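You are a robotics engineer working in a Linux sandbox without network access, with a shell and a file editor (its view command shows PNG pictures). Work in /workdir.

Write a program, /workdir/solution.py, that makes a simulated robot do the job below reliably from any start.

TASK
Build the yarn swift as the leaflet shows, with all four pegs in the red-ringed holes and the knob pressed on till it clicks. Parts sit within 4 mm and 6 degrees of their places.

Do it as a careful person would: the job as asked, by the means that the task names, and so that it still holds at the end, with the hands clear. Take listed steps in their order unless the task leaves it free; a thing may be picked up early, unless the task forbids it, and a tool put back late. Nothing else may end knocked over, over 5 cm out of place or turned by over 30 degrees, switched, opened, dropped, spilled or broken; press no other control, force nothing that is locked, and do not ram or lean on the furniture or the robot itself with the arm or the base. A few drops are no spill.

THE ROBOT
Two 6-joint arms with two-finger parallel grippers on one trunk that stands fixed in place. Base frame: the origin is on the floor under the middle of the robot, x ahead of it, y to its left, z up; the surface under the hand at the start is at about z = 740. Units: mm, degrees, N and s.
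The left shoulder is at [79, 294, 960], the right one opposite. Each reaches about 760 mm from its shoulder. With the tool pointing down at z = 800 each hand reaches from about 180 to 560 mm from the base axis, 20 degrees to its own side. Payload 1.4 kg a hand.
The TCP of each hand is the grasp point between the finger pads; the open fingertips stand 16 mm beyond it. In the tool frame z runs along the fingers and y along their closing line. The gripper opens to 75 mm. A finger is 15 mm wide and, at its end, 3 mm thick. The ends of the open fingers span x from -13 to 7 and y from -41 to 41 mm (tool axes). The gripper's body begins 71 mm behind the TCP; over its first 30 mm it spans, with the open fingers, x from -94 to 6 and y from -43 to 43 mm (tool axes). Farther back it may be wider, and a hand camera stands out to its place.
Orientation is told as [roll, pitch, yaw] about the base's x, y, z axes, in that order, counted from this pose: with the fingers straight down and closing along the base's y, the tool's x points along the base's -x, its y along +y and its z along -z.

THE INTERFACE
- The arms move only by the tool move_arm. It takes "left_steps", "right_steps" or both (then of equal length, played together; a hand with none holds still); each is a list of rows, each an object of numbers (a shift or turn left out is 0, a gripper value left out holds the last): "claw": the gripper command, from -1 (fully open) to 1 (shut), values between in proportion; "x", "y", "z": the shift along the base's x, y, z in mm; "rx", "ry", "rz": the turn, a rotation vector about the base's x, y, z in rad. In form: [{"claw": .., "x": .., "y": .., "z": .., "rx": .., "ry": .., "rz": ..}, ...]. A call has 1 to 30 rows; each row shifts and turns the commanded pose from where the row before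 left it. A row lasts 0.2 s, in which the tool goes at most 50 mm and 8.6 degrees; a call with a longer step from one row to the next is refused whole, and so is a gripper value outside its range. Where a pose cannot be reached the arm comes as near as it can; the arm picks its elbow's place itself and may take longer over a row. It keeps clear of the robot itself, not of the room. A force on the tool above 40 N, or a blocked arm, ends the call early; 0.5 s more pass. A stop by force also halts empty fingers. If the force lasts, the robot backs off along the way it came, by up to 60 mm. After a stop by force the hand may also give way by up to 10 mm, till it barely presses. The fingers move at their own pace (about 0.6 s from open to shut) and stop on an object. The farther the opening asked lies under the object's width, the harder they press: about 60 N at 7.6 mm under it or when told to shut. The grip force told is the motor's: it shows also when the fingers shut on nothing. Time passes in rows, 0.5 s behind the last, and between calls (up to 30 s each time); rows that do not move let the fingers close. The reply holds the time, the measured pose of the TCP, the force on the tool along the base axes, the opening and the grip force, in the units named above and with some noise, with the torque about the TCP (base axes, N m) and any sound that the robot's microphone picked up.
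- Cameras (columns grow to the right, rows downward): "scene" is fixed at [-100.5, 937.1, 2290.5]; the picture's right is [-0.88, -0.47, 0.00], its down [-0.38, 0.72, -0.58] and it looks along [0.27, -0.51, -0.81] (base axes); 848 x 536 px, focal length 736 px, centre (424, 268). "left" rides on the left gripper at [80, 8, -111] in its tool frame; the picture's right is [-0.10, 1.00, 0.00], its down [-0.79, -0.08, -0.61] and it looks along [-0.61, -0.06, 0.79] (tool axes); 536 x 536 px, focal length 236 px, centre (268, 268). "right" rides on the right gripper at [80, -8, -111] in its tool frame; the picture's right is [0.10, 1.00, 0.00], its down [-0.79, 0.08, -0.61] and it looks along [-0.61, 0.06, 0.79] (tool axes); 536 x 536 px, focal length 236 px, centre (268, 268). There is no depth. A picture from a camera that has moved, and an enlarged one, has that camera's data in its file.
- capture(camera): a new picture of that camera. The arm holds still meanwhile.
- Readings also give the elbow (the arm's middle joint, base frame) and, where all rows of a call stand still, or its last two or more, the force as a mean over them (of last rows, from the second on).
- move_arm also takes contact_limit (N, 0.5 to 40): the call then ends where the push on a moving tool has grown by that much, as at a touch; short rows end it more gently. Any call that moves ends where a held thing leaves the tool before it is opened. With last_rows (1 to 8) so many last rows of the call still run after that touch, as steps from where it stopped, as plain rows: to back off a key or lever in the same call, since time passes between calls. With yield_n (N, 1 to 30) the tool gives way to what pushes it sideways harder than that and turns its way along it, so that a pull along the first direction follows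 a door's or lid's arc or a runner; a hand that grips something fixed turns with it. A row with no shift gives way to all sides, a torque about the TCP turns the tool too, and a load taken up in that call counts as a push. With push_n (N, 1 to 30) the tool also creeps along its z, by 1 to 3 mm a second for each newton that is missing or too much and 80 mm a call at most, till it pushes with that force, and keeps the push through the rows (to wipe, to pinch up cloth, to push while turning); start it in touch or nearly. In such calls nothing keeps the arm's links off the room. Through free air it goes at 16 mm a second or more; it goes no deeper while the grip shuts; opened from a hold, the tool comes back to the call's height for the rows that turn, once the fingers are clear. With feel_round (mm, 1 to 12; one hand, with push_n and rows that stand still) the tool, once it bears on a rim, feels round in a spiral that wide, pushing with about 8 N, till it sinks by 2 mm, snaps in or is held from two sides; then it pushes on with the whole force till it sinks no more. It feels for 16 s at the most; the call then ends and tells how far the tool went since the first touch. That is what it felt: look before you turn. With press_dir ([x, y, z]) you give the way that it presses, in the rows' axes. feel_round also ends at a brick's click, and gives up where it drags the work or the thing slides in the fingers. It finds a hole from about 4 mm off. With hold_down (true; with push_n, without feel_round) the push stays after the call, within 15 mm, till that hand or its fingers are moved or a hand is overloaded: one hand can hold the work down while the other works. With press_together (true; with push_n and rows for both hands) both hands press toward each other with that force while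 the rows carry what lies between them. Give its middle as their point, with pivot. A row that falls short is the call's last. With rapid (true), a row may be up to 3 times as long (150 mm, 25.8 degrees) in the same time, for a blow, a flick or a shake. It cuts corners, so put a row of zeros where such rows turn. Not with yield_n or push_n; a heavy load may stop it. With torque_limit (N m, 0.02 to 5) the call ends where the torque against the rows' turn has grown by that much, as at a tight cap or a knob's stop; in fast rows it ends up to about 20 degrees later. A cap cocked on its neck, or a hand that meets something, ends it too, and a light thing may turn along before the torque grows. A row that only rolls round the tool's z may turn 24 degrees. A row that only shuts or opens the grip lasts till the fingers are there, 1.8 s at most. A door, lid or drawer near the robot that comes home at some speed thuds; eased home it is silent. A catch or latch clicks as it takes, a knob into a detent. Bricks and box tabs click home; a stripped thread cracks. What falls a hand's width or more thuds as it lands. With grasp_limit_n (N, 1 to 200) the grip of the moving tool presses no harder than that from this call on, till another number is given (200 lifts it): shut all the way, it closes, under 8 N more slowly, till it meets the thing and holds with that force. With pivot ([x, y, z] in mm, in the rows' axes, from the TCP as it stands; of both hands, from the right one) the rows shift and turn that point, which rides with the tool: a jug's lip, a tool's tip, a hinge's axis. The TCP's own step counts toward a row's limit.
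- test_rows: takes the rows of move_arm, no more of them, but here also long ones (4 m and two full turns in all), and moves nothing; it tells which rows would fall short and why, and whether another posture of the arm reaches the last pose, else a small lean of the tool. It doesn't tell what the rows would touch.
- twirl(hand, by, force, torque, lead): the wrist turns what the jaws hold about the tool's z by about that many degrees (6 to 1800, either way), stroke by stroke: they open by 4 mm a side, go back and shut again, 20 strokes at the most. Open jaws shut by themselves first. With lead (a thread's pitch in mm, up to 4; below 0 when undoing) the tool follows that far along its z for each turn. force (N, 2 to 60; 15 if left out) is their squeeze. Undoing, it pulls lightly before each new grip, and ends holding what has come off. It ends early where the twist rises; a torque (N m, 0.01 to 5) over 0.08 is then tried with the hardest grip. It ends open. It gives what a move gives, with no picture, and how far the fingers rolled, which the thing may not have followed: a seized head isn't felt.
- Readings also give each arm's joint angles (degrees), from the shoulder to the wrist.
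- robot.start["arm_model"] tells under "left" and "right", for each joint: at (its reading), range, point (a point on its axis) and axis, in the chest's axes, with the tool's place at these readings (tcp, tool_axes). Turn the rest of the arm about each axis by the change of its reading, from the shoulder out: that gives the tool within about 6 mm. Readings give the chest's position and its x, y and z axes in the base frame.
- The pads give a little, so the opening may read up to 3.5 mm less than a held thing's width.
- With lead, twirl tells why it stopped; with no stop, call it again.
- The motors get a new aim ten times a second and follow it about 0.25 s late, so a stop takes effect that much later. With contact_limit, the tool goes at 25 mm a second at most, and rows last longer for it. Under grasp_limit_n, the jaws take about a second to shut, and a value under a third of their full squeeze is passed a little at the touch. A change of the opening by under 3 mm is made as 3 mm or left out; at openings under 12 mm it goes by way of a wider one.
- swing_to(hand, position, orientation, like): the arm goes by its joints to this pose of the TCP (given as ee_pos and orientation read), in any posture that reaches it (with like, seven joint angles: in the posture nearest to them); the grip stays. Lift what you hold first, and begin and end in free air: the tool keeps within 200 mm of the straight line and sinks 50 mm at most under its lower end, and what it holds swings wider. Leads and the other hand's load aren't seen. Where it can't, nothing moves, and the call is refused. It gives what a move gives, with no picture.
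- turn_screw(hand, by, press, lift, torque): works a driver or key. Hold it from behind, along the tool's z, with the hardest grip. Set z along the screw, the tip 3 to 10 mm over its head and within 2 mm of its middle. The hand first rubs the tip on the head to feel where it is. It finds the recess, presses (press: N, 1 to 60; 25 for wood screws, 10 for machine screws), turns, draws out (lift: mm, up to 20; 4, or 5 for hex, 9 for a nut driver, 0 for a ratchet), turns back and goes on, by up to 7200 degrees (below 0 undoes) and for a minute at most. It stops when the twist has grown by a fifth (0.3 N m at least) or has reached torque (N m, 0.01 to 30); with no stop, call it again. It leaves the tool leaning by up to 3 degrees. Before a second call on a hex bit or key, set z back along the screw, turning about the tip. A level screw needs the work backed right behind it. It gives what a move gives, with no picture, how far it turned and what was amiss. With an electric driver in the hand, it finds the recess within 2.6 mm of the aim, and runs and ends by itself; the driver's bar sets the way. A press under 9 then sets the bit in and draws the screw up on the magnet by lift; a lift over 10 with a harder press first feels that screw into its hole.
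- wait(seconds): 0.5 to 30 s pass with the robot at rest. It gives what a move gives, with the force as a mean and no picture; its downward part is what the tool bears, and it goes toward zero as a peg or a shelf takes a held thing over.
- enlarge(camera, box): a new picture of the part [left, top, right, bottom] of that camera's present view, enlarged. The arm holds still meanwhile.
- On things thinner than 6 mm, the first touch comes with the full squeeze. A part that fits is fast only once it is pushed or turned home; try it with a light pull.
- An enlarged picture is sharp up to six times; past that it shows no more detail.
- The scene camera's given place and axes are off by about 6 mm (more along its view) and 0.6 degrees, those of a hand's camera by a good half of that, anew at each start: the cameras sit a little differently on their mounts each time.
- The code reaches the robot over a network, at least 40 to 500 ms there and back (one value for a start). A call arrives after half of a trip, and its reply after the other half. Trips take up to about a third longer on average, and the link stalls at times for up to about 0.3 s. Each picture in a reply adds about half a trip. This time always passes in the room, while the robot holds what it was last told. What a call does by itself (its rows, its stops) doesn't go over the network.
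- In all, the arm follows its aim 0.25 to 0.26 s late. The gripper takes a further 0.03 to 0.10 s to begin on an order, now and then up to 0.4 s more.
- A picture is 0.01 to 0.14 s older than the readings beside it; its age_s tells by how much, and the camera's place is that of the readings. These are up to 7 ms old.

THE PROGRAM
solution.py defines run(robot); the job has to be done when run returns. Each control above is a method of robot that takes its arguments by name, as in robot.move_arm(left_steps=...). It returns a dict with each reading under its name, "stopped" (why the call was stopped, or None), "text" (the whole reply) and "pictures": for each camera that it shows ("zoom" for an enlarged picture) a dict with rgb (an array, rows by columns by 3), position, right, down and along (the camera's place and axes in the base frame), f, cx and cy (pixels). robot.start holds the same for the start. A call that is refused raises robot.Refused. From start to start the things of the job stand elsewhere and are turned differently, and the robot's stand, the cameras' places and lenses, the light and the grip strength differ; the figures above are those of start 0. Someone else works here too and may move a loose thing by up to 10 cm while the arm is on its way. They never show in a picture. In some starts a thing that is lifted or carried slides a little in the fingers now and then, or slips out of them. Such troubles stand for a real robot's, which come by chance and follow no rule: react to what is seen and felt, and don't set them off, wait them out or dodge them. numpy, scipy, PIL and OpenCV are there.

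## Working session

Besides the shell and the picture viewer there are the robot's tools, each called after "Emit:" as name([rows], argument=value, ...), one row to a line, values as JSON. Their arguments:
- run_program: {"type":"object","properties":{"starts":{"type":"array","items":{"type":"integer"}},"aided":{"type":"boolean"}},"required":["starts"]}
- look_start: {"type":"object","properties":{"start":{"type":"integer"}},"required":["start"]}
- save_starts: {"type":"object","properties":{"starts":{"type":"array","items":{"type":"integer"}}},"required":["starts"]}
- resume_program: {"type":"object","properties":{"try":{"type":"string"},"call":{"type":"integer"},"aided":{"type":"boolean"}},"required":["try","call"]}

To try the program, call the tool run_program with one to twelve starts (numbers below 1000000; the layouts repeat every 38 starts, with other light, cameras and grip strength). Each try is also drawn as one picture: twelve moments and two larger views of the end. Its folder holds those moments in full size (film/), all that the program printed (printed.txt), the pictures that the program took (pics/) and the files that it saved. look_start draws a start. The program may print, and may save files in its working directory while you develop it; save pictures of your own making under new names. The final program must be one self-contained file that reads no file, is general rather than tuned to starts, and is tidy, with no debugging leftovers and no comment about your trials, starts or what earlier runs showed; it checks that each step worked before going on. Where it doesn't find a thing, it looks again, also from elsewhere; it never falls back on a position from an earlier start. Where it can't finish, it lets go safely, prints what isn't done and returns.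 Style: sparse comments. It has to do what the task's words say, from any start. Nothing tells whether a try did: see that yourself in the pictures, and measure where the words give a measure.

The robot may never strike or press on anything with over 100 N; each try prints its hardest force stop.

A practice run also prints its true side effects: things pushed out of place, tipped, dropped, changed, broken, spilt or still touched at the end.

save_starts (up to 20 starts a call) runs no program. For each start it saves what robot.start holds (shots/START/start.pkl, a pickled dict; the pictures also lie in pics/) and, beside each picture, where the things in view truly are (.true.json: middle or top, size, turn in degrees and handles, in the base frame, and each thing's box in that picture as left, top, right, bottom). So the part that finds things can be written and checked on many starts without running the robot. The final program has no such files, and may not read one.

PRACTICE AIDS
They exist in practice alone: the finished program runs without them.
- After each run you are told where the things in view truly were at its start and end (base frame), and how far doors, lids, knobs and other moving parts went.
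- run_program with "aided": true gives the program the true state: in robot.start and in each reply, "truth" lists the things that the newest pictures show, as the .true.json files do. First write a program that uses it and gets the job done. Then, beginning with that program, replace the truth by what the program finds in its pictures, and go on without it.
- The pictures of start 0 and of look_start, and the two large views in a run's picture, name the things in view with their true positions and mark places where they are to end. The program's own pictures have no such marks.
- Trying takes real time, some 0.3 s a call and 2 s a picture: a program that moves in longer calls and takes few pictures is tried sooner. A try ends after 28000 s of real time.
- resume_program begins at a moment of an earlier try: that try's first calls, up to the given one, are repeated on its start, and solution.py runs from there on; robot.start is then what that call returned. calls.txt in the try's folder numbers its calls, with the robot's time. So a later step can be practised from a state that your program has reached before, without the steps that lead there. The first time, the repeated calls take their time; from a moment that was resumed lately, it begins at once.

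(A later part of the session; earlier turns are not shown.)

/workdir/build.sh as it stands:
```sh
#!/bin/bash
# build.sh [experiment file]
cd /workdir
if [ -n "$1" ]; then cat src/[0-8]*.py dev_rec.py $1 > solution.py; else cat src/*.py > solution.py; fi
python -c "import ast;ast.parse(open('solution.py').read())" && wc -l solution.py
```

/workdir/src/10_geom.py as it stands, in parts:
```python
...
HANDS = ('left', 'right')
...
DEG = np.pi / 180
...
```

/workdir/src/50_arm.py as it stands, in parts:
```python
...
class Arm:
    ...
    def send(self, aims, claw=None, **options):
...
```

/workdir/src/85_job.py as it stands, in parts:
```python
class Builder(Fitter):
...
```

```bash
cd /workdir && cat src/70_hands.py
```

```text
IN_BLOCK = dict(zip(STANDING, ((-100, 0, 7), (-50, 0, 7), (50, 0, 7), (100, 0, 7), (0, 0, 5))))
UPRIGHT = np.array([2, 2, .1, 1, 1, 1])
# x, y to the hand's own side, yaw and lean of the tool, high over the table
PARKED = (250, 500, 35, 0)
SURVEYS = (((330, 430, 15, 0), (470, 410, -10, 12), (440, 120, -20, 12), (330, 130, -45, 0)),
           ((330, 560, 45, 0), (540, 300, 10, 15), (400, 260, -60, 0), (300, 30, -25, -10)))
GOOD, FAIR = .66, .48


class Lost(Failed):
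    def __init__(self, name):
        super().__init__(f'the {name} is not where it was')


def levelled(M, z):
    return flat(*M[:2, 3], z, yaw_of(M))


def in_frame(spread, M):
    """The information matrix of spreads that are given along the axes of M."""
    R = np.kron(np.eye(2), M[:3, :3])
    return R @ np.diag((np.array(spread) * ([1] * 3 + [DEG] * 3)) ** -2.) @ R.T


def framing(name, M):
    """The point and the span for an enlarged picture of the part."""
    size = SHAPES[name].size
    return (apply(M, UP * size[2] * .4), 170) if SHAPES[name].round else (None, None)


def around(name, M):
    """Poses to start a search from, the nearest first."""
    shifts = np.r_[np.zeros((1, 3)), circle(6) * 6, circle(12) * 12]
    return [shifted(M, d) @ flat(0, 0, 0, turn) for d in shifts for turn in ((0,) if SHAPES[name].round else (0, 4, -4))]


class Hands(Planner):
    """Looks at parts, takes them, carries them and lets them go."""

    def solids(self, *without):
        return [placed(s, M) for n, M in self.things.items() if n not in without for s in SHAPES[n].solids]

    def high_pose(self, arm, x, y, yaw, lean):
        side = 1 if arm.hand == 'left' else -1
        return inv(self.rig.cal.board()) @ tool_pose((x, side * y, 968 + 25 * (ARMS[1] in self.done)), side * yaw, lean)

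    def look_around(self, places):
        """Pictures from above by each empty hand."""
        views = []
        for arm in self.rig.arms.values():
            self.park(arm)
        for arm in (a for a in self.rig.arms.values() if not a.holds):
            own, first = [], not self.rig.cal.views[arm.hand]
            for place in places:
                self.fly(arm, self.high_pose(arm, *place))
                own.append(arm.look())
                dbg('survey', own[-1], located=own[-1].info is not None)
            located = [view for view in own if view.info is not None]
            if first:
                arm.find_fingers(own)
                self.find_board(arm, located)
            self.park(arm)
            views += located
        return views

    def find_board(self, arm, views):
        """The grid repeats, so the board's outline has to tell which of its squares the views show."""
        if not views:
            raise Failed('cannot find the board')
        middle = Survey(views).board_middle()
        dbg('middle', None, middle=middle)
        self.rig.cal.recentre(arm.hand, middle)
        arm.fix = np.zeros(6)
        for view in views:
            view.C = shifted(view.C, -middle)
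            view.screens = arm.screens(view.C)

    def fly(self, arm, goal):
        if self.things:
            self.travel(arm, goal)
        else:
            arm.move(goal, speed=200)

    def travel(self, arm, goal, opening=None):
        up, over, down = self.route(arm, goal, opening)
        if norm(gap(arm.tool(up[-1]), arm.tool())[:3]) > 12:
            arm.follow(up[1:], 130)
        arm.follow(np.r_[over, down], 190, opening)

    def park(self, arm):
        goal = self.high_pose(arm, *PARKED)
        if norm(gap(goal, arm.tool())[:3]) > 40:
            self.fly(arm, goal)

    def make_way(self, arm):
        for other in self.rig.arms.values():
            if other is not arm:
                self.park(other)

    def measure(self, name, views, spread, start=None, reach=2.5):
        start = self.things[name] if start is None else start
        return fit(SHAPES[name], start, spread, views, self.solids(name), reach)

    def search(self, name, views, spread, starts):
        """The fit from the first start, or, if that is poor, the best one in the newest view from any start."""
        best = self.measure(name, views, spread, starts[0], 3)
        for start in starts:
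            if best.support > GOOD or best.count < 12:
                break
            found = self.measure(name, views[-1:], spread, start, 4)
            if found.support > best.support + .04 and found.count > 20:
                best = found
        return best

    def expected(self, name):
        """Where a loose part should be, and how free it is there."""
        M = self.things[name]
        floor = IN_BLOCK[name][2] if name in STANDING else ground(M[:3, 3])
        if tilt_of(M) > 1.5 + 2 * (name in STANDING) or abs(M[2, 3] - floor) > 2.5:
            return M, FREE
        return levelled(M, floor), UPRIGHT if name in STANDING else LEVEL

    def update_loose(self, name, views):
        M, spread = self.expected(name)
        found = self.search(name, views, spread, around(name, M))
        dbg('loose ' + name, views[-1], found, moved=gap(found.M, M) * [1, 1, 1, 57, 57, 57])
        if found.support < FAIR or found.count < 25:
            raise Lost(name)
        self.things[name] = found.M

    def update_held(self, arm, view):
        """Measures how the part sits in the fingers, in which it may have slid or turned."""
        name, T = arm.holds, view.C @ inv(arm.eye)
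        M = self.things[name] = T @ arm.grip
        found = self.measure(name, [view], in_frame([.7, .2, .2, .3, 1, .3], T), reach=1.5)
        slides = [(drop, turn) for drop in (0, 5, 11, -5) for turn in (0, -6, 6, -13, 13, -22, 22)]
        for k, (drop, turn) in enumerate(slides):
            if k and found.support > GOOD:
                break
            start = nudged(M, np.r_[-UP * drop, T[:3, 1] * turn * DEG], apply(T, UP * 10))
            slid = self.measure(name, [view], in_frame([3, .3, 3, .4, 4, .4], T), start, 3.)
            if slid.support > found.support + .04 and slid.count > .6 * found.count:
                found = slid
        dbg('held ' + name, view, found, moved=gap(inv(T) @ found.M, arm.grip) * [1, 1, 1, 57, 57, 57], n=k)
        self.things[name], arm.grip = found.M, inv(T) @ found.M

    def sight(self, arm):
        if arm.opening < grip_width(arm.holds) - 5:
            raise Failed(f'the {arm.holds} has slipped out')
        view = arm.look(*framing(arm.holds, shifted(arm.held(), -UP * 20)))
        self.update_held(arm, view)
        return view

    def take(self, name, target):
        plan = self.plan(name, target)
        if plan is None:
            raise Failed(f'no hand can take the {name}')
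        arm, grip = plan.arm, inv(self.things[name]) @ plan.pick
        dbg('take ' + name, None, hand=arm.hand, cost=plan.cost, roll=plan.roll)
        self.make_way(arm)
        above = apply(self.things[name], UP * SHAPES[name].size[2])[2] - plan.pick[2, 3] + 20
        self.travel(arm, shifted(plan.pick, UP * (above + 16)), grip_width(name) + 14 + 4 * (name in PEGS) + abs(plan.roll) / 3)
        arm.rest()
        views = [arm.look(*framing(name, self.things[name]))]
        self.update_loose(name, views)
        goal = self.things[name] @ grip
        dbg('over', None, err=gap(arm.tool(), goal) * [1, 1, 1, 57, 57, 57])
        arm.move(shifted(goal, UP * (above + 3)), speed=55)
        arm.settle(shifted(goal, UP * (above + 3)), 3.5, 2)
        arm.move(goal, speed=55)
        allowed = [2.5, 1.8, 4] if name in STANDING else [2.5, 4, 2] if SHAPES[name].round else [6, 4, 2.5]
        for attempt in range(4):
            views.append(arm.look(*framing(name, self.things[name])))
            self.update_loose(name, views[-2:])
            goal = self.things[name] @ grip
            miss = gap(inv(goal) @ arm.tool(), np.eye(4))
            dbg('at grip', None, miss=miss * [1, 1, 1, 57, 57, 57])
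            if (np.abs(miss) < np.array(allowed + [.035, .035, .05]) * (1 + attempt / 3)).all():
                break
            arm.settle(goal, 1.3, 2)
        else:
            raise Failed(f'the hand does not get round the {name}')
        arm.claw(0)
        dbg('shut', None, opening=arm.opening)
        if not -4.5 < arm.opening - grip_width(name) < 3:
            raise Failed(f'the fingers missed the {name}')
        view = arm.look(*framing(name, self.things[name]))
        centred = shifted(self.things[name] @ rolled(name, plan.roll), arm.tool()[:3, 1] * miss[1])
        found = self.measure(name, [view], [2, 2, .15 + abs(plan.roll) / 6, 1, 1, 2], centred, 3)
        dbg('gripped', view, found, moved=gap(found.M, self.things[name]) * [1, 1, 1, 57, 57, 57], grip=(inv(arm.tool()) @ found.M)[:3, 3])
        arm.holds, arm.grip = name, inv(arm.tool()) @ found.M
        arm.move(shifted(arm.tool(), UP * 28), speed=45, free=False)
        return arm

    def holding(self, name, target):
        """The arm that holds the part so that it can go to target. Whatever else is held is put aside first."""
        for arm in self.rig.arms.values():
            if arm.holds and (arm.holds != name or not self.plan(name, target)):
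                self.put_aside(arm)
        return self.holder(name) or self.take(name, target)

    def put_aside(self, arm):
        self.set_down(arm, self.free_spot(arm.holds, levelled(self.things[FEET[0]], 0), self.things))

    def facing(self, arm, target):
        """The like turn of target at which the hand holds the part best."""
        name = arm.holds
        cost = self.pose_costs(arm, name, inv(arm.grip)[None], target, self.things, True, -2)[1]
        if not np.isfinite(cost.min()):
            raise Failed(f'the hand cannot bring the {name} to its place')
        return spins(name)[cost[:, 0].argmin()]

    def carry(self, arm, M):
        self.make_way(arm)
        self.travel(arm, M @ inv(arm.grip))
        arm.rest()
        return self.sight(arm)

    def bring(self, arm, M, speed=40, free=True):
        arm.move(M @ inv(arm.grip), speed=speed, free=free)

    def let_go(self, arm):
        name, self.things[arm.holds], arm.holds = arm.holds, arm.held(), None
        arm.relax()
        arm.claw(grip_width(name) + 11 + 4 * (name in PEGS))
        top = apply(self.things[name], UP * SHAPES[name].size[2])[2]
        arm.move(shifted(arm.tool(), UP * (top + 32 - arm.tool()[2, 3])), speed=60)

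    def set_down(self, arm, spot):
        name, goal = arm.holds, spot @ self.facing(arm, spot)
        self.carry(arm, shifted(goal, UP * 22))
        for extra in (1.5, 5):
            self.bring(arm, shifted(goal, -UP * extra), free=False)
            dbg('lowered', None, miss=gap(arm.held(), goal) * [1, 1, 1, 57, 57, 57])
            if arm.held()[2, 3] < goal[2, 3] + 2:
                break
        self.let_go(arm)
        self.things[name] = levelled(self.things[name], goal[2, 3])
        self.update_loose(name, [arm.look(*framing(name, self.things[name]))])

    def shift(self, name, spot):
        self.set_down(self.holding(name, spot), spot)
```

```bash
cd /workdir && cat src/80_fit.py
```

```text
THREADED = ('riser', 'ring') + ARMS
SHOULDER, STUB_TOP = 78., 89.
ARM_PLAY = np.array([1, 1, .3, 1.5, 1.5, 2])
KNOB_RESTS = 3.


class Aim:
    """How a held part is to pass its rims when the shoulder alone lets it down, which is the arm's most exact motion."""

    def __init__(self, arm, goal, rim):
        self.goal, self.R, self.round = goal, goal[:3, :3], SHAPES[arm.holds].round
        J = arm.lever(goal[:3, 3])[:, 1]
        self.axis, self.pivot = J[3:], goal[:3, 3] + np.cross(J[3:], J[:3])
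        self.top = self.last = goal[2, 3] + rim
        self.points, self.heights = np.zeros((2, 3)), [self.top] * 2
        if arm.holds == 'upper foot':
            # The notches meet one way at full height and the other way at half height. The foot is tilted so that
            # the walls which the shoulder's arc moves towards the lower foot enter first and guide the rest.
            drift = -J[:3] @ self.R[:, :2] / J[2]
            second = np.abs(drift).argmax()
            self.last -= rim / 2
            self.points[1 - second, second] = (19, -19)[second] * np.sign(drift[second])
            self.points[second, 2] = rim / 2 * second
            self.heights = self.top - rim / 2 * np.array([1 - second, 0])
            dip = np.clip(drift / .15, -1, 1) * np.where(np.arange(2) == second, 3.8, 2.5) * DEG
            # The guiding wall turns the lower foot as it pushes it, which a twist allows for.
            self.second, self.twist = second, .3 * np.clip(drift / .06, -1, 1).prod()
            self.R = rz(self.twist * (1 + 10 * np.abs(drift).min())) @ self.R @ rot([-dip[1], -dip[0], 0])

    def turned_to(self, M, z):
        for _ in range(3):
            angle = (z - M[2, 3]) / np.cross(self.axis, M[:3, 3] - self.pivot)[2]
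            M = nudged(M, np.r_[0, 0, 0, self.axis * angle], self.pivot)
        return M

    def error(self, M):
        """The shift and turn that a part at M lacks."""
        shift = 0
        for axis, point, z in zip(self.goal[:3, :2].T, self.points, self.heights):
            at_rim = self.turned_to(M @ flat(*point), z)[:3, 3]
            shift = shift + axis * (axis @ (self.goal[:3, 3] - at_rim))
        return np.r_[shift[:2], 0 if self.round else wrap(yaw_of(self.R) - yaw_of(self.turned_to(M, self.last)), 180) * DEG]

    def lesson(self, M):
        """What the aim of a foot that has stopped at M lacked for that rim: along x and y of its place, and in yaw."""
        shift = self.error(M)[:2] @ self.goal[:2, :2]
        if M[2, 3] > self.last + 7:
            return np.r_[shift * (np.arange(2) != self.second), 0]
        return np.r_[shift * (np.arange(2) == self.second), self.twist - wrap(yaw_of(M) - yaw_of(self.goal), 180)]

    def hover(self):
        M = pose(self.R, (*self.goal[:2, 3], self.last))
        return self.turned_to(shifted(M, self.error(M) * [1, 1, 0]), self.top + 5.5)


class Fitter(Hands):
    """Puts parts on the swift."""

    def update_stand(self, views):
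        """Measures the feet, and moves along what is built on them."""
        name = FEET[FEET[1] in self.done]
        before = levelled(self.things[name], 0)
        found = self.search(name, views, LEVEL, around(name, before))
        dbg('stand', views[-1], found, moved=gap(found.M, before) * [1, 1, 1, 57, 57, 57])
        if found.support >= FAIR and found.count >= 40:
            self.move_along(self.done, levelled(found.M, 0) @ inv(before))
        elif found.count >= 100 or ARMS[0] not in self.done:
            raise Lost(name)

    def move_along(self, names, change):
        for name in names:
            self.things[name] = change @ self.things[name]

    def update_spindle(self, views):
        """Measures the spindle, which may lean in its hole."""
        upright = self.seat('spindle')[0]
        leans = np.r_[np.zeros((1, 3)), circle(6) * .9, circle(12) * 1.8] * DEG
        starts = [self.things['spindle']] + [nudged(upright, np.r_[0, 0, 0, lean], apply(upright, UP * 10)) for lean in leans]
        found = max((self.measure('spindle', views, [.3, .3, .1, .4, .4, 1], M, 1.5) for M in starts), key=lambda f: f.support)
        dbg('spindle', views[-1], found, top=apply(inv(upright) @ found.M, UP * 89))
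        if found.support > FAIR and found.count > 25:
            self.things['spindle'] = found.M

    def update_arms(self, name, views, swing=14):
        """Measures an arm, which may have swung round the spindle or dipped, and moves along what it bears."""
        before = self.things[name]
        level = flat(*apply(self.things['spindle'], UP * 67)[:2], SEATS[name][0], yaw_of(before))
        turns = sorted(np.arange(-swing, swing + 1, 1.75), key=abs)
        starts = [level @ pose(rot([0, dip * DEG, turn * DEG])) for turn in turns for dip in (0, -2.5, 2.5)]
        found = self.search(name, views, ARM_PLAY, [pose(before[:3, :3], level[:3, 3])] + starts)
        dbg('arms ' + name, views[-1], found, moved=gap(found.M, before) * [1, 1, 1, 57, 57, 57], z=found.M[2, 3], tilt=tilt_of(found.M))
        if found.support < FAIR + .05:
            raise Lost(name)
        self.move_along([n for n in self.done if n in ARMS + PEGS], found.M @ inv(before))

    def hole(self, name, side):
        return pose(rz(yaw_of(self.things[name])), apply(self.things[name], (side * RED_HOLE, 0, PEG_SEAT)))

    def seat(self, name):
        """Where the part belongs, by the parts that bear it, and how far above that it meets the first tight rim."""
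        t = self.things
        if name == 'upper foot':
            return levelled(t['lower foot'], 0) @ flat(0, 0, 0, 90), 24.
        if name == 'spindle':
            return levelled(t['upper foot'], SEATS[name][0]), 24 - SEATS[name][0]
        if name in PEGS:
            return self.hole(*self.holes[name]), 18 - PEG_SEAT
        z, turn = SEATS[name]
        if name == 'upper arm':
            return levelled(t['lower arm'], z) @ flat(0, 0, 0, 90), 18.
        x, y, rim = apply(t['spindle'], UP * (STUB_TOP if name == 'knob' else SHOULDER))
        return flat(x, y, z, yaw_of(t['lower foot']) + turn), rim - z

    def update_support(self, name, views, afresh=False):
        if name in PEGS:
            self.update_arms(self.holes[name][0], views)
            return
        self.update_stand(views)
        if afresh and 'spindle' in self.done:
            self.update_spindle(views)
        if name == 'upper arm':
            self.update_arms('lower arm', views)

    def hover(self, arm, aim):
        """Brings the part to a little above the rim, near its place; tells whether it was there already."""
        for attempt in range(5):
            M, goal = arm.held(), aim.hover()
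            miss = norm(aim.error(M)[:2])
            tilt = norm(gap(aim.turned_to(M, goal[2, 3]), goal)[3:5]) / DEG
            dbg('hover', None, error=aim.error(M) * [1, 1, 57], height=M[2, 3] - aim.top, tilt=tilt)
            if 2.5 < M[2, 3] - aim.top < 9.5 and miss < 4 and tilt < 1.4:
                break
            if M[2, 3] < aim.top + 1 and attempt:
                goal = aim.turned_to(goal, goal[2, 3] + 2 * attempt)
            change = arm.joints(goal @ inv(arm.grip))[0] - arm.q
            arm.slide(change, np.abs(change) * np.maximum(norm(arm.lever(M[:3, 3])[:3], axis=0), 170) > 1.3)
        return attempt == 0

    def trim(self, arm, aim, within):
        """Works the wrist's joints till the part is aimed."""
        free = 2 if aim.round else 3
        for _ in range(7):
            M = arm.held()
            error, J = aim.error(M), arm.lever(M[:3, 3])
            A = np.r_[J[:2] - np.outer(J[:2, 1], J[2]) / J[2, 1], J[5:]][:, 3:]
            change = np.zeros(6)
            change[3:3 + free] = np.linalg.solve(A[:free, :free], error[:free])
            effect = np.abs(change[3:] * np.r_[norm(A[:2, :2], axis=0), 50])
            dbg('trim', None, error=error * [1, 1, 57], height=M[2, 3] - aim.top, change=change[3:] / DEG, trail=arm.trail[3:] / DEG)
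            if (effect < within).all() or not 1.5 < M[2, 3] - aim.top < 12:
                return
            arm.nudge(change, np.r_[0, 0, 0, effect > .8 * within])

    def align(self, arm, spin, offset):
        name, views = arm.holds, []
        within = np.array({'upper foot': [.45, .22, .2], 'upper arm': [.4, .3, .4]}.get(name, [.6] * 3 if name in STANDING else [.4] * 3))
        for k in range(6):
            views = views[-1:] + [self.sight(arm)]
            self.update_support(name, views)
            goal, rim = self.seat(name)
            aim = Aim(arm, goal @ spin @ flat(*offset[:2], 0, offset[2]), rim)
            if self.hover(arm, aim):
                error = aim.error(arm.held())
                outward = unit(np.cross(UP, aim.axis))[:2]
                parts = np.abs([error[:2] @ outward, error[:2] @ aim.axis[:2], 50 * error[2]])
                if (parts < within * (1.4 + .15 * k)).all():
                    dbg('aligned', None, parts=parts)
                    break
            self.trim(arm, aim, within)
        return aim

    def sink(self, arm, z, then=None):
        """Moves the part to height z by the shoulder alone, then straight on to a place if one is given."""
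        M = arm.held()
        change = np.eye(6)[1] * (z - M[2, 3]) / arm.lever(M[:3, 3])[2, 1]
        aims = [arm.q + change * s + arm.lead(np.sign(change)) for s in (0, .35, .7, 1, 1, 1)]
        if then is not None:
            onward = arm.joints(shifted(arm.tool(), then - M[:3, 3]))[0] - arm.q - change
            way = np.clip(onward / (.25 * DEG), -1, 1)
            aims += [arm.q + change + onward * s + arm.lead(way) for s in (.3, .65, 1, 1)]
        arm.send(aims)

    def offset_from_seat(self, arm, spin):
        name = arm.holds
        self.update_support(name, [self.sight(arm)])
        goal, rim = self.seat(name)
        miss = gap(arm.held(), goal @ spin)
        dbg('DEPTH ' + name, None, rim=rim, miss=miss * [1, 1, 1, 57, 57, 57], own=miss[:3] @ (goal @ spin)[:3, :2])
        return goal @ spin, miss[:3]

    def rub(self, arm, goal, miss, count):
        """Slides a part that rests on a rim round the spindle towards its place, its free side dipped so that it catches."""
        way, dipped = unit(-miss * [1, 1, 0]), -1
        if arm.holds == 'upper arm' and miss[2] < 10.4:
            along = goal[:3, :2].T @ way
            axis = int(abs(along[1]) > abs(along[0])) ^ (count == 3)
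            way, dipped = goal[:3, axis] * np.sign(along[axis]), (-1, 1)[axis]
        R, point = rot(np.cross(UP, way) * dipped * 2.5 * DEG) @ goal[:3, :3], arm.held()[:3, 3]
        dbg('rub', None, way=way[:2], count=count)
        arm.rub(pose(R, point - UP * (6 + count)) @ inv(arm.grip), point, way, norm(miss[:2]) + 1.5, 1 + .6 * count)

    def lower(self, arm, spin, aim):
        """Works the aimed part down to its seat; tells whether it got there."""
        name, rim = arm.holds, aim.top - aim.goal[2, 3]
        rests = KNOB_RESTS * (name == 'knob')
        if aim.last < aim.top:
            self.sink(arm, aim.top - 5.5)
            if self.offset_from_seat(arm, spin)[1][2] > rim - 2:
                return False
            self.sink(arm, aim.last - 7.5)
        else:
            self.sink(arm, aim.top - 3, np.r_[aim.goal[:2, 3], aim.top - 7])
        goal, miss = self.offset_from_seat(arm, spin)
        before, stalls = aim.last - goal[2, 3] + .5, 0
        while miss[2] > rests + 2 + (name in PEGS):
            entered = miss[2] < rim - 1.5
            stalled = miss[2] > before - 2
            stalls += stalled
            if stalled and (name in THREADED[:3] or name == 'upper arm' and entered) and stalls < 7:
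                self.rub(arm, goal, miss, stalls - 1)
            elif not stalled or entered and stalls < 3 and name != 'upper foot':
                depth = miss[2] - rests + 2 * (name not in PEGS) + 2 * stalled if entered else miss[2] - rim + 7
                self.bring(arm, shifted(goal, UP * (miss[2] - depth)), free=False)
            else:
                return False
            before = miss[2]
            goal, miss = self.offset_from_seat(arm, spin)
        return True

    def press(self, arm, spin):
        """Presses the knob harder and harder till it clicks."""
        for force in (10, 14, 18, 22, 26, 30):
            M = arm.held()
            q = arm.joints(pose(self.seat('knob')[0][:3, :3] @ spin[:3, :3], M[:3, 3] - UP * 3) @ inv(arm.grip))[0]
            last = q + arm.lead(np.clip((q - arm.q) / (.25 * DEG), -1, 1)) + arm.strain(M[:3, 3], -UP * force)
            reply = arm.send([arm.aim + (last - arm.aim) * s for s in (.2, .4, .6, .8, 1, 1, 1)])
            self.clicked = any('heard' in line and ('snap' in line or 'click' in line) for line in reply['text'].splitlines())
            dbg('press', None, f=force, clicked=self.clicked, force=reply[arm.hand + '_contact_force'], z=arm.held()[2, 3])
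            if self.clicked or norm(arm.held()[:2, 3] - M[:2, 3]) > 8:
                break
        arm.relax()
        return self.clicked

    def approach(self, arm, spin):
        """Looks at the part and its place from well above, and threads it over the spindle's stub if it goes there."""
        name = arm.holds
        self.update_support(name, [self.sight(arm)], True)
        goal, rim = self.seat(name)
        if name in THREADED[:3]:
            over = shifted(goal @ spin, UP * (rim + STUB_TOP - SHOULDER + 6))
            self.bring(arm, over, 55)
            self.sight(arm)
            arm.settle(over @ inv(arm.grip), 1.3, 3)
        self.bring(arm, Aim(arm, goal @ spin, rim).hover())

    def fit_in(self, name):
        arm = self.holding(name, self.seat(name)[0])
        goal, rim = self.seat(name)
        spin, room = self.facing(arm, goal), 50 if name in THREADED + ('knob',) else 22
        self.make_way(arm)
        self.travel(arm, shifted(goal @ spin, UP * (rim + room)) @ inv(arm.grip))
        offset = np.zeros(3)
        for attempt in range(12):
            dbg('TRIAL ' + name, None)
            arm.rest()
            self.approach(arm, spin)
            scatter = .3 * max(attempt - 1, 0) if name in STANDING + ('knob',) else .35 * (attempt > 2)
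            aim = self.align(arm, spin, offset + rz(attempt * 135.)[:, 0] * scatter)
            if self.lower(arm, spin, aim) and (name != 'knob' or self.press(arm, spin)):
                break
            if name == 'upper foot':
                lacked = Aim(arm, self.seat(name)[0] @ spin, rim).lesson(arm.held())
                offset = np.clip(offset + np.clip(lacked, -1, 1) * [.45, .45, .7], -1, 1)
                dbg('lesson', None, lacked=lacked, offset=offset)
                self.sink(arm, aim.top + 12)
            else:
                self.bring(arm, shifted(self.seat(name)[0] @ spin, UP * (rim + .6 * room)), 45, free=False)
        else:
            raise Failed(f'the {name} does not go in')
        self.let_go(arm)
        self.things[name] = self.seat(name)[0] @ spin
        views = [arm.look(*framing(name, self.things[name]))]
        self.update_support(name, views)
        if not self.at_seat(name, views):
            raise Failed(f'the {name} is not seated')
        self.done.append(name)
        if name in THREADED[:3]:
            self.update_spindle([arm.look(apply(self.things['spindle'], UP * SHOULDER), 150)])

    def at_seat(self, name, views):
        """Measures a part that should be in its place, and tells whether it is."""
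        seat = self.seat(name)[0]
        seat = seat @ flat(0, 0, 0, np.round((yaw_of(self.things[name]) - yaw_of(seat)) / 180) * 180)
        turns = (0, -2, 2, -4, 4, -6, 6) if name in ARMS else (0,)
        starts = [seat @ flat(0, 0, up, turn) for up in (0, 4, 9) for turn in turns]
        found = self.search(name, views, [1, 1, 1.2, 1.5, 1.5, 2], starts)
        miss = gap(found.M, seat)
        dbg('built ' + name, views[-1], found, miss=miss * [1, 1, 1, 57, 57, 57])
        if found.support < FAIR:
            return False
        self.things[name] = found.M
        return norm(miss[:2]) < 3.5 and miss[2] < 3 and tilt_of(found.M) < 6
```

```bash
cd /workdir && cat src/85_job.py src/90_run.py; cat dev_rec.py
```

```text
class Builder(Fitter):
    def __init__(self, robot):
        super().__init__(Rig(robot, flat(430, 20, 746)))
        self.site, self.holes, self.clicked = None, {}, False

    def take_stock(self):
        """Looks at everything from above, and from more places if something is missing."""
        views = []
        for places in SURVEYS:
            views += self.look_around(places)
            missing = self.identify(Survey(views, [placed(box((0, -230, 0), (10, 270, 310)), LEAFLET)]))
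            dbg('STOCK', None, missing=str(missing), done=len(self.done))
            if not missing:
                return
        raise Failed('cannot find the ' + ', the '.join(missing))

    def identify(self, survey):
        """Brings the places of all things up to date; returns those that were not found."""
        if FEET[1] in self.done:
            self.find_swift(survey)
        else:
            self.done.clear()
        loose = [n for n in ('block',) + ARMS + FEET + ('riser', 'ring', 'knob') + STANDING if n not in self.done and not self.holder(n)]
        for name in loose:
            if name in self.things:
                M, spread = self.expected(name)
                found = self.measure(name, survey.views, spread, M, 4)
                dbg('still ' + name, None, found)
                self.things[name] = found.M
                if found.support < .55:
                    del self.things[name]
        for name in loose:
            if name not in self.things:
                M = self.find_in_block(name, survey.views) if name in STANDING else survey.find(name, self.things)
                if M is not None:
                    self.things[name] = M
        return [name for name in loose if name not in self.things]

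    def find_in_block(self, name, views):
        if 'block' not in self.things:
            return None
        places = [levelled(self.things['block'], 0) @ flat(*IN_BLOCK[n]) for n in STANDING if SHAPES[n] is SHAPES[name]]
        for M in sorted(places, key=lambda M: -M[1, 3]):
            if all(norm(M[:2, 3] - self.things[n][:2, 3]) > 20 for n in STANDING if n in self.things):
                found = self.measure(name, views, UPRIGHT, M, 3)
                dbg('in block ' + name, None, found)
                if found.support > .4:
                    return found.M
        return None

    def find_swift(self, survey):
        """Measures what is built, and whether the pegs and the part that was put on last are seated."""
        views, before = survey.views, self.things[FEET[1]]
        found = self.measure(FEET[1], views, LEVEL, levelled(before, 0), 4)
        others = {n: M for n, M in self.things.items() if n not in self.done}
        for M in survey.candidates('dark', SHAPES[FEET[1]].size, others, 3) if found.support < .55 else ():
            start = flat(*M[:2, 3], 0, yaw_of(before) + wrap(yaw_of(M) - yaw_of(before), 90))
            found = max(found, survey.settled(FEET[1], start, []), key=lambda f: f.support)
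        dbg('swift', None, found, moved=gap(found.M, before) * [1, 1, 1, 57, 57, 57])
        self.move_along(self.done, levelled(found.M, 0) @ inv(levelled(before, 0)))
        self.things[FEET[0]] = self.measure(FEET[0], views, LEVEL, levelled(self.things[FEET[0]], 0), 3).M
        for name in (n for n in ARMS if n in self.done):
            self.find_arm(name, views)
        for name in [n for n in self.done if n in PEGS] + [n for n in self.remaining()[:1] if not self.holder(n)]:
            if name in self.things and (name not in PEGS or name in self.holes):
                was = self.things[name]
                near = norm(was[:2, 3] - self.seat(name)[0][:2, 3]) < 30
                self.done = [n for n in self.done if n != name]
                if near and self.at_seat(name, views) and (name != 'knob' or self.clicked):
                    self.done.append(name)

    def find_arm(self, name, views):
        before = self.things[name]
        level = flat(*self.things['spindle'][:2, 3], SEATS[name][0], yaw_of(before))
        best = self.measure(name, views, ARM_PLAY, level, 4)
        for turn in sorted(np.arange(-44, 45, 2), key=abs):
            if best.support > GOOD:
                break
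            best = max(best, self.measure(name, views, ARM_PLAY, level @ flat(0, 0, 0, turn), 4), key=lambda f: f.support)
        dbg('find arm', None, best, moved=gap(best.M, before) * [1, 1, 1, 57, 57, 57])
        borne = [n for n in self.done if n in PEGS and self.holes[n][0] == name]
        self.move_along([name] + borne + list(ARMS[1:]) * (name == ARMS[0] and ARMS[1] in self.done), best.M @ inv(before))

    def remaining(self):
        return [name for name in STEPS if name not in self.done]

    def make_room(self):
        """Settles where the swift stands, and moves aside what is in the way."""
        site = levelled(self.things[FEET[0]], 0)
        if not self.done and self.site is not None and norm(gap(site, self.site) * [1, 1, 0, 0, 0, 170]) < 20:
            self.done.append(FEET[0])
        site, moves = (site, self.clearing(site)) if self.done else self.choose_site()
        dbg('SITE', None, at=site[:2, 3], yaw=yaw_of(site), moves=str([n for n, _ in moves]))
        for name, spot in moves:
            self.shift(name, spot)
        self.done, self.site = self.done or [FEET[0]], levelled(self.things[FEET[0]], 0)

    def fit_peg(self, peg):
        """Fills the farthest free red hole, with whichever peg gets there best, if need be by way of another hole."""
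        taken, near = [self.holes[n] for n in self.done if n in PEGS], self.things['block'][:2, 3] - [400, 0]
        free = sorted(((a, s) for a in ARMS for s in (1, -1) if (a, s) not in taken), key=lambda h: -norm(self.hole(*h)[:2, 3] - near))
        loose = [peg] if self.holder(peg) else [n for n in PEGS if n not in self.done]
        plans = {n: self.plan(n, self.hole(*free[0])) for n in loose}
        best = min(loose, key=lambda n: (plans[n].cost if plans[n] else 99) - self.things[n][1, 3] / 40)
        self.things[peg], self.things[best] = self.things[best], self.things[peg]
        if not plans[best]:
            k = self.relay(peg, self.hole(*free[0]), [self.hole(*h) for h in free[1:]], self.things)
            dbg('RELAY', None, k=k)
            if k is None:
                raise Failed('no hand can bring a peg to the far hole')
            self.holes[peg] = free[1 + k]
            self.fit_in(peg)
            self.done.remove(peg)
        self.holes[peg] = free[0]
        self.fit_in(peg)

    def skew(self):
        """By how much the arms are turned from their place over the feet."""
        return np.mean([wrap(yaw_of(self.things[n]) - yaw_of(self.things[FEET[0]]) - SEATS[n][1], 180) for n in ARMS])

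    def turn_arms(self):
        """Takes an arm loosely between the fingers and swings it to its place."""
        turn = -np.clip(self.skew(), -25, 25)
        arm, name, grip = self.plan_swing(turn)
        dbg('SWING', None, turn=turn, hand=arm.hand, name=name, x=grip[0, 3])
        self.make_way(arm)
        self.travel(arm, shifted(self.things[name] @ grip, UP * 45), 52)
        arm.rest()
        self.update_arms(name, [arm.look()])
        start = self.things[name] @ grip
        arm.move(shifted(start, UP * 28), start, speed=50)
        self.update_arms(name, [arm.look()])
        arm.settle(self.things[name] @ grip, 2.5, 2)
        arm.claw(36)
        for _ in range(3):
            self.update_arms(name, [arm.look()])
            dbg('skew', None, skew=self.skew())
            if abs(self.skew()) < 1.2:
                break
            turns = np.linspace(0, -np.clip(self.skew(), -25, 25), 5)[1:]
            goals = [self.things[name] @ flat(0, 0, 0, t) @ grip for t in turns]
            arm.move(*goals, speed=25, free=False)
            self.move_along([n for n in self.done if n in ARMS + PEGS], goals[-1] @ inv(self.things[name] @ grip))
        arm.claw(52)
        arm.move(shifted(arm.tool(), UP * 45), speed=50)

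    def build(self):
        """Goes through the leaflet's steps, and takes stock again after any trouble and at the end."""
        for _ in range(12):
            try:
                self.take_stock()
                if not self.remaining() and abs(self.skew()) < 3:
                    return True
                self.make_room()
                for name in self.remaining():
                    (self.fit_peg if name in PEGS else self.fit_in)(name)
                if abs(self.skew()) > 2:
                    self.turn_arms()
            except Failed as trouble:
                print('Trouble:', trouble)
                dbg('TROUBLE', None, e=str(trouble))
                self.back_off()
        return False

    def back_off(self):
        """Frees the hands from whatever they touch."""
        for arm in self.rig.arms.values():
            name = arm.holds
            if name and arm.opening < grip_width(name) - 5:
                del self.things[name]
                arm.holds = None
            try:
                arm.relax()
                if arm.tool()[2, 3] < 190:
                    if not arm.holds:
                        arm.claw(min(arm.opening + 10, 75))
                    arm.move(shifted(arm.tool(), UP * min(70, 205 - arm.tool()[2, 3])), speed=50, free=False)
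                arm.rest()
            except Failed as trouble:
                print('Trouble:', trouble)
            if arm.holds:
                self.things[name] = arm.held()

    def give_up(self):
        """Sets down what the hands hold, takes them away and tells what is not done."""
        for arm in self.rig.arms.values():
            try:
                if arm.holds:
                    self.put_aside(arm)
                self.park(arm)
            except Failed as trouble:
                print('Trouble:', trouble)
        print('Not done:', ', '.join(self.remaining()) or 'turning the arms to their place over the feet')


def run(robot):
    job = Builder(robot)
    if job.build():
        print('The swift is built.')
    else:
        job.give_up()

import pickle, copy, traceback, time
REC=None
class Recorder:
    def __init__(s, robot):
        global REC; REC=s
        s.robot=robot; s.start=robot.start; s.Refused=robot.Refused; s.log=[]; s.notes=[]; s.job=None; s.lines=[]
        s.log.append(('start',{},s.strip(robot.start)))
    def strip(s,r):
        r=dict(r)
        if len(s.log)>1 and not r.get('pictures'): r.pop('truth',None)
        r['pictures']={c:{k:v for k,v in p.items() if k!='rgb'} for c,p in r.get('pictures',{}).items()}
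        return r
    def __getattr__(s,name):
        def f(**k):
            t=time.time();r=getattr(s.robot,name)(**k); s.log.append((name,k,dict(s.strip(r),wall=(t,time.time(),time.process_time()))))
            for p in r.get('pictures',{}).values(): p['call']=len(s.log)-1
            if r['stopped'] or 'heard' in r['text'] or 'out of reach' in r['text']: dbg('!!',None,text=" | ".join(l for l in r["text"].splitlines() if not l.startswith(("left_","right_","time","chest")))[:200])
            return r
        return f
    def save(s):
        pickle.dump((s.log,s.notes),open('rec.pkl','wb'));open('dbg.txt','w').write('\n'.join(s.lines)+'\n')
def dbg(tag,view=None,found=None,**k):
    if REC is None: return
    def f(v):
        if isinstance(v,list) and v and isinstance(v[0],str): return str(v)
        if isinstance(v,(np.ndarray,list)): return '['+' '.join('%.2f'%x for x in np.ravel(v))+']'
        return '%.2f'%v if isinstance(v,(float,np.floating)) else str(v)
    n=dict(tag=tag,call=len(REC.log)-1,k=k)
    s='%d %s'%(n['call'],tag)
    n['time']=REC.log[-1][2].get('time')
    if view is not None: n['view']=(view.picture.get('call'),view.C.copy(),view.info,view.screens);s+=' v%s%s'%(view.picture.get('call'),'' if view.info is not None else '(noloc)')
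    if found is not None:
        n['M']=found.M;s+=' sup %.2f/%d'%(found.support,found.count)
        if found.marks: m=found.marks[-1];n['marks']=(m['view'].picture.get('call'),m['view'].project(apply(found.M,m['X'])).astype('f4'),m['weight'].astype('f2'))
    if REC.job is not None:
        j=REC.job;n['things']=dict(j.things);n['state']=(list(j.done),j.rig.cal.guess.copy(),j.rig.cal.x.copy(),{h:(a.q.copy(),a.aim.copy(),np.r_[a.bias,a.stick],a.eye,a.holds,a.grip) for h,a in j.rig.arms.items()})
    REC.notes.append(n);REC.lines.append(s+' '+' '.join(a+'='+f(v) for a,v in k.items()))
NAMES={'lower swift foot':'lower foot','upper swift foot':'upper foot','swift spindle':'spindle','swift riser':'riser','bearing ring':'ring','lower swift arm':'lower arm','upper swift arm':'upper arm','swift knob':'knob','peg block':'block'}
def from_truth(job,tr):
    b=[t for t in tr if 'board' in t['name']][0];Bt=flat(*b['centre'][:2],746,b['yaw']+90)
    mid=np.round(apply(inv(job.rig.cal.board()),Bt[:3,3])/50)*[50,50,0];things={};pegs=list(PEGS)
    for t in tr:
        n=pegs.pop(0) if t['name']=='swift peg' else NAMES.get(t['name'])
        if n: things[n]=inv(Bt)@flat(*t['centre'][:2],t['centre'][2]-t['size'][2]/2,t['yaw'])
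    return mid,things
```

```bash
cd /workdir && cat ex9.py && cat runs/019_start17/printed.txt | cut -c1-200 | head -60; cat t54.py
```

```text
def run(robot):
    job = Builder(robot)
    arm = job.rig.arms['right']
    np.set_printoptions(precision=1, suppress=True, linewidth=150)
    def go(q, n=4):
        q = np.array(q) * DEG
        try:
            r = arm.send(np.r_[np.linspace(arm.aim, q, n + 1)[1:], [q, q]])
            print(q / DEG, 'lag', (q - arm.q)[1:5] / DEG, np.array(r['right_ee_pos']).round(), np.array(r['right_contact_force']).round(), np.array(r['right_wrist_torque']))
        except Failed as e:
            print(q / DEG, 'stop', arm.q / DEG, str(e)[50:90])
    for j1, j6 in ((-24, -23), (-14, 2), (-45, -23), (15, -23)):
        go([j1, 30, 70, 60, 92, j6], 14)
        go([j1, 48, 50, 60, 92, j6], 10)
        for j2, j3, j4 in ((48, 50, 72), (50, 46, 72), (52, 42, 72), (54, 38, 72), (54, 38, 78)):
            go([j1, j2, j3, j4, 92, j6])
        if j1 == -24:
            robot.enlarge(camera='scene', box=[380, 0, 680, 190])
        go([j1, 30, 70, 60, 92, j6], 14)
[-24.  30.  70.  60.  92. -23.] lag [ 1.  -0.8 -0.8  0.8] [ 454. -501.  969.] [-5.  2. -2.] [0.  0.1 0.1]
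[-24.  48.  50.  60.  92. -23.] lag [ 1.3 -0.9  0.3  0.7] [ 524. -532.  932.] [-8.  3. -2.] [-0.1 -0.   0.1]
[-24.  48.  50.  72.  92. -23.] lag [ 1.2 -0.6  1.5  0.4] [ 483. -515.  926.] [-3.  2. -0.] [-0.  -0.1  0.1]
[-24.  50.  46.  72.  92. -23.] lag [0.8 0.  3.  0.4] [ 503. -523.  929.] [-3.  1. -1.] [-0.1 -0.2  0.1]
[-24.  52.  42.  72.  92. -23.] lag [ 1.5 -1.2  4.7  0.4] [ 518. -529.  932.] [-10.   3.  -4.] [-0.2 -0.3  0. ]
[-24.  54.  38.  72.  92. -23.] lag [ 1.3 -1.4  6.2  0.5] [ 535. -536.  933.] [-3.  1. -2.] [-0.1 -0.3  0. ]
[-24.  54.  38.  78.  92. -23.] lag [ 0.9 -0.5 12.9  0.4] [ 540. -540.  936.] [-8.  3. -5.] [-0.4 -0.9  0. ]
[-24.  30.  70.  60.  92. -23.] lag [-1.4  1.1 -0.7  0.6] [ 461. -504.  960.] [ 6. -3.  1.] [0.1 0.1 0.1]
[-14.  30.  70.  60.  92.   2.] lag [-1.  -0.1 -0.4  0.4] [ 488. -414.  957.] [ 1. -0. -1.] [0.  0.  0.1]
[-14.  48.  50.  60.  92.   2.] lag [ 1.2 -1.1  0.7  0.5] [ 559. -431.  928.] [-8.  1. -2.] [ 0. -0.  0.]
[-14.  48.  50.  72.  92.   2.] lag [0.6 0.4 2.  0.3] [ 521. -421.  924.] [ 2. -1.  2.] [-0.  -0.1  0. ]
[-14.  50.  46.  72.  92.   2.] lag [0.6 0.5 4.1 0.3] [ 542. -426.  928.] [-10.   2.  -3.] [-0.1 -0.4  0. ]
[-14.  52.  42.  72.  92.   2.] lag [ 1.  -0.2  5.7  0.4] [ 559. -430.  932.] [-10.   2.  -3.] [-0.1 -0.5  0. ]
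[-14.  54.  38.  72.  92.   2.] lag [ 0.8 -0.3  8.   0.3] [ 580. -435.  935.] [-10.   2.  -5.] [-0.2 -0.6  0. ]
[-14.  54.  38.  78.  92.   2.] lag [-0.2  1.  13.   0.3] [ 580. -435.  932.] [ 1. -1. -2.] [-0.2 -1.   0. ]
[-14.  30.  70.  60.  92.   2.] lag [-1.7  1.6 -1.   0.4] [ 492. -413.  959.] [ 7. -2.  2.] [0.  0.1 0. ]
[-45.  30.  70.  60.  92. -23.] lag [-1.4  0.2 -0.4  0.7] [ 362. -630.  956.] [ 3. -2. -0.] [ 0.1 -0.  -0. ]
[-45.  48.  50.  60.  92. -23.] lag [ 0.7 -0.2  0.2  0.7] [ 416. -679.  929.] [-3.  4.  0.] [ 0.  -0.1 -0. ]
[-45.  48.  50.  72.  92. -23.] lag [0.6 0.1 0.5 0.1] [ 380. -648.  924.] [1. 0. 1.] [-0. -0. -0.]
[-45.  50.  46.  72.  92. -23.] lag [ 1.3 -1.1  0.9  0.2] [ 388. -655.  926.] [-5.  6. -2.] [-0.  -0.1 -0.1]
[-45.  52.  42.  72.  92. -23.] lag [0.5 0.4 2.6 0.3] [ 406. -672.  931.] [-5.  6. -2.] [-0.1 -0.2  0. ]
[-45.  54.  38.  72.  92. -23.] lag [ 0.7 -0.2  3.8  0.4] [ 417. -683.  932.] [-2.  4. -1.] [-0.2 -0.3 -0. ]
[-45.  54.  38.  78.  92. -23.] lag [ 0.5  0.2 10.3  0.1] [ 419. -686.  933.] [-7.  8. -4.] [-0.6 -0.6  0. ]
[-45.  30.  70.  60.  92. -23.] lag [-1.5  0.8 -0.9  0.7] [ 361. -631.  958.] [ 5. -4.  2.] [0.1 0.  0. ]
[ 15.  30.  70.  60.  92. -23.] lag [ 0.2 -0.  -0.2 -0.4] [ 497. -207.  967.] [-0. -0.  0.] [ 0.   0.  -0.1]
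[ 15.  48.  50.  60.  92. -23.] lag [ 0.9 -0.5  0.3 -0.3] [ 568. -190.  930.] [-9. -2. -3.] [ 0.  -0.1 -0. ]
[ 15.  48.  50.  72.  92. -23.] lag [ 0.6  0.3  1.4 -0.1] [ 526. -200.  926.] [-3. -2. -0.] [ 0.  -0.1  0. ]
[ 15.  50.  46.  72.  92. -23.] lag [ 0.9 -0.4  2.8 -0.1] [ 542. -196.  928.] [-8. -2. -3.] [ 0.1 -0.3 -0. ]
[ 15.  52.  42.  72.  92. -23.] lag [-0.1  0.7  4.1 -0.1] [ 564. -190.  928.] [4. 1. 0.] [ 0.1 -0.3 -0. ]
[ 15.  54.  38.  72.  92. -23.] lag [-0.6  1.2  7.  -0.2] [ 588. -184.  931.] [-4. -1. -2.] [ 0.1 -0.6 -0.1]
[ 15.  54.  38.  78.  92. -23.] lag [-0.9  0.4 12.4  0. ] [ 583. -184.  924.] [-1. -0. -3.] [ 0.2 -0.9 -0. ]
[ 15.  30.  70.  60.  92. -23.] lag [-1.6  1.3 -1.  -0.3] [ 499. -207.  960.] [6. 1. 2.] [-0.   0.  -0.1]
from dev import *
G={};exec(src(),G);DEG=G['DEG']
from scipy.spatial.transform import Rotation as Ro
log,notes=load('runs/'+sys.argv[1]);h=sys.argv[2];lo,hi=map(int,sys.argv[3:5])
ch=G['Chain'](log[0][2],h);r=log[0][2]
P=lambda p,o:G['pose'](Ro.from_euler('xyz',o,degrees=True).as_matrix()@G['DOWN'],p)
C=P(r[h+'_ee_pos'],r[h+'_orientation'])
for i,(nm,a,r) in enumerate(log[:hi+1]):
    if nm=='swing_to' and a['hand']==h: C=P(a['position'],a['orientation'])
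    if h+'_steps' in a:
        Cs=[C]
        for x in a[h+'_steps']:
            C=G['nudged'](C,np.array([x.get(k,0) for k in ('x','y','z','rx','ry','rz')]));Cs.append(C)
        k=int(re.search(r'row (\d+)',r['stopped'])[1]) if r['stopped'] else len(Cs)-1
        f=lambda M:(M[:3,3].round(),(ch.ik(M)[0]/DEG)[:4].round())
        if i>=lo: print(i,k,'/',len(Cs)-1,*f(Cs[k]),'| end',np.array(r[h+'_ee_pos']).round(),np.array(r[h+'_joint angles'])[[0,1,3,4,5,6]].round(),np.round(r[h+'_contact_force']),np.round(r[h+'_wrist_torque'],1),(r['stopped'] or '')[30:55])
        if r['stopped']: C=P(r[h+'_ee_pos'],r[h+'_orientation'])
```

```bash
cd /workdir && cat > ex10.py <<'EOF'

def run(robot):
    job = Builder(robot)
    np.set_printoptions(precision=1, suppress=True, linewidth=150)
    def go(arm, q, n=4):
        q = np.array(q) * DEG
        try:
            r = arm.send(np.r_[np.linspace(arm.aim, q, n + 1)[1:], [q, q]])
        except Failed as e:
            return -99
        return arm.q[3] / DEG
    for h in HANDS:
        arm = job.rig.arms[h]
        j1 = -24 if h == 'right' else -24 * arm.chain.mirror * job.rig.arms['right'].chain.mirror * -1
        j1 = -24
        go(arm, [j1, 30, 70, 60, 92, 0], 14)
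        out = []
        for j2, j3 in ((30, 70), (48, 50), (54, 38), (40, 38), (30, 38), (20, 60)):
            go(arm, [j1, j2, j3, 60, 92, 0], 12)
            out.append(go(arm, [j1, j2, j3, 84, 92, 0], 8))
            if (j2, j3) == (54, 38) and h == 'right':
                robot.capture(camera='scene')
        print(h, np.array(out))
        go(arm, [j1, 30, 70, 60, 92, 0], 14)
EOF
./build.sh ex10.py
```

```text
2100 solution.py
```

Emit:
run_program(starts=[17,55,0])

```text
start 17: the program ran to its end; ended at 97 s after 29 calls; force stops 0; side effects: none; picture: runs/020_start17/film.png
truly, at the start (base frame, mm): lower swift foot middle [499.0, -97.0, 758.0], turned -113.0 degrees; upper swift foot middle [427.0, 213.0, 758.0], turned -90.0 degrees; swift spindle middle [506.0, -407.0, 795.0], turned -90.0 degrees; swift riser middle [543.0, 191.0, 761.0], turned -12.0 degrees; bearing ring middle [624.0, 62.0, 750.0], turned -31.0 degrees; lower swift arm middle [333.0, 127.0, 755.0], turned -88.0 degrees; upper swift arm middle [356.0, -336.0, 755.0], turned -90.0 degrees; swift peg middle [506.0, -307.0, 805.0], turned -90.0 degrees; swift peg middle [506.0, -357.0, 805.0], turned -90.0 degrees; swift peg middle [507.0, -457.0, 805.0], turned -90.0 degrees; swift peg middle [507.0, -507.0, 805.0], turned -90.0 degrees; swift knob middle [600.0, 187.0, 757.0], turned -169.0 degrees; blue project board middle [484.0, -97.0, 743.0], turned -90.0 degrees; peg block middle [506.0, -407.0, 756.0], turned -90.0 degrees
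truly, at the end (base frame, mm): lower swift foot middle [499.0, -97.0, 758.0], turned -113.0 degrees; upper swift foot middle [427.0, 213.0, 758.0], turned -90.0 degrees; swift spindle middle [506.0, -407.0, 795.0], turned -90.0 degrees; swift riser middle [543.0, 191.0, 761.0], turned -12.0 degrees; bearing ring middle [624.0, 62.0, 750.0], turned -31.0 degrees; lower swift arm middle [333.0, 127.0, 755.0], turned -88.0 degrees; upper swift arm middle [356.0, -336.0, 755.0], turned -90.0 degrees; swift peg middle [506.0, -307.0, 805.0], turned -90.0 degrees; swift peg middle [506.0, -357.0, 805.0], turned -90.0 degrees; swift peg middle [507.0, -457.0, 805.0], turned -90.0 degrees; swift peg middle [507.0, -507.0, 805.0], turned -90.0 degrees; swift knob middle [600.0, 187.0, 757.0], turned -169.0 degrees; peg block middle [506.0, -407.0, 756.0], turned -90.0 degrees; blue project board middle [484.0, -97.0, 743.0], turned -90.0 degrees
left [83.4 83.4 82.6 82.8 82.6 83.5]
right [76.6 71.  65.2 70.  73.1 78. ]

start 55: the program ran to its end; ended at 92 s after 29 calls; force stops 0; side effects: none; picture: runs/020_start55/film.png
truly, at the start (base frame, mm): lower swift foot middle [499.0, -97.0, 758.0], turned -113.0 degrees; upper swift foot middle [427.0, 213.0, 758.0], turned -90.0 degrees; swift spindle middle [506.0, -407.0, 795.0], turned -90.0 degrees; swift riser middle [543.0, 191.0, 761.0], turned -12.0 degrees; bearing ring middle [624.0, 62.0, 750.0], turned -31.0 degrees; lower swift arm middle [333.0, 127.0, 755.0], turned -88.0 degrees; upper swift arm middle [356.0, -336.0, 755.0], turned -90.0 degrees; swift peg middle [506.0, -307.0, 805.0], turned -90.0 degrees; swift peg middle [506.0, -357.0, 805.0], turned -90.0 degrees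; swift peg middle [507.0, -457.0, 805.0], turned -90.0 degrees; swift peg middle [507.0, -507.0, 805.0], turned -90.0 degrees; swift knob middle [600.0, 187.0, 757.0], turned -169.0 degrees; peg block middle [506.0, -407.0, 756.0], turned -90.0 degrees; blue project board middle [484.0, -97.0, 743.0], turned -90.0 degrees
truly, at the end (base frame, mm): lower swift foot middle [499.0, -97.0, 758.0], turned -113.0 degrees; upper swift foot middle [427.0, 213.0, 758.0], turned -90.0 degrees; swift spindle middle [506.0, -407.0, 795.0], turned -90.0 degrees; bearing ring middle [624.0, 62.0, 750.0], turned -31.0 degrees; lower swift arm middle [333.0, 127.0, 755.0], turned -88.0 degrees; upper swift arm middle [356.0, -336.0, 755.0], turned -90.0 degrees; swift peg middle [506.0, -307.0, 805.0], turned -90.0 degrees; swift peg middle [506.0, -357.0, 805.0], turned -90.0 degrees; swift peg middle [507.0, -457.0, 805.0], turned -90.0 degrees; swift peg middle [507.0, -507.0, 805.0], turned -90.0 degrees; peg block middle [506.0, -407.0, 756.0], turned -90.0 degrees; blue project board middle [484.0, -97.0, 743.0], turned -90.0 degrees
left [82.9 83.3 83.  83.1 84.3 83.5]
right [76.6 71.  66.2 69.4 72.9 77.9]

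start 0: the program ran to its end; ended at 87 s after 29 calls; force stops 0; side effects: none; picture: runs/020_start0/film.png
truly, at the start (base frame, mm): lower swift foot middle [579.0, 205.0, 758.0], turned -80.0 degrees; upper swift foot middle [419.0, 321.0, 758.0], turned 93.0 degrees; swift spindle middle [501.0, -280.0, 795.0], turned -90.0 degrees; swift riser middle [500.0, 428.0, 761.0], turned -109.0 degrees; bearing ring middle [293.0, 317.0, 749.0], turned 81.0 degrees; lower swift arm middle [351.0, 268.0, 755.0], turned -90.0 degrees; upper swift arm middle [414.0, -361.0, 755.0], turned 84.0 degrees; swift peg middle [501.0, -180.0, 805.0], turned -90.0 degrees; swift peg middle [501.0, -230.0, 805.0], turned -90.0 degrees; swift peg middle [501.0, -330.0, 805.0], turned -90.0 degrees; swift peg middle [501.0, -380.0, 805.0], turned -90.0 degrees; swift knob middle [494.0, 233.0, 757.0], turned -174.0 degrees; blue project board middle [481.0, 30.0, 743.0], turned -90.0 degrees; peg block middle [501.0, -280.0, 756.0], turned -90.0 degrees
truly, at the end (base frame, mm): lower swift foot middle [579.0, 205.0, 758.0], turned -80.0 degrees; upper swift foot middle [419.0, 321.0, 758.0], turned 93.0 degrees; swift spindle middle [501.0, -280.0, 795.0], turned -90.0 degrees; swift riser middle [500.0, 428.0, 761.0], turned -109.0 degrees; bearing ring middle [293.0, 317.0, 749.0], turned 81.0 degrees; lower swift arm middle [351.0, 268.0, 755.0], turned -90.0 degrees; upper swift arm middle [414.0, -361.0, 755.0], turned 84.0 degrees; swift peg middle [501.0, -180.0, 805.0], turned -90.0 degrees; swift peg middle [501.0, -230.0, 805.0], turned -90.0 degrees; swift peg middle [501.0, -330.0, 805.0], turned -90.0 degrees; swift peg middle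 [501.0, -380.0, 805.0], turned -90.0 degrees; swift knob middle [494.0, 233.0, 757.0], turned -174.0 degrees; peg block middle [501.0, -280.0, 756.0], turned -90.0 degrees
left [83.4 82.9 83.6 83.  83.1 83.1]
right [83.1 83.3 83.5 83.2 83.4 83.2]
```

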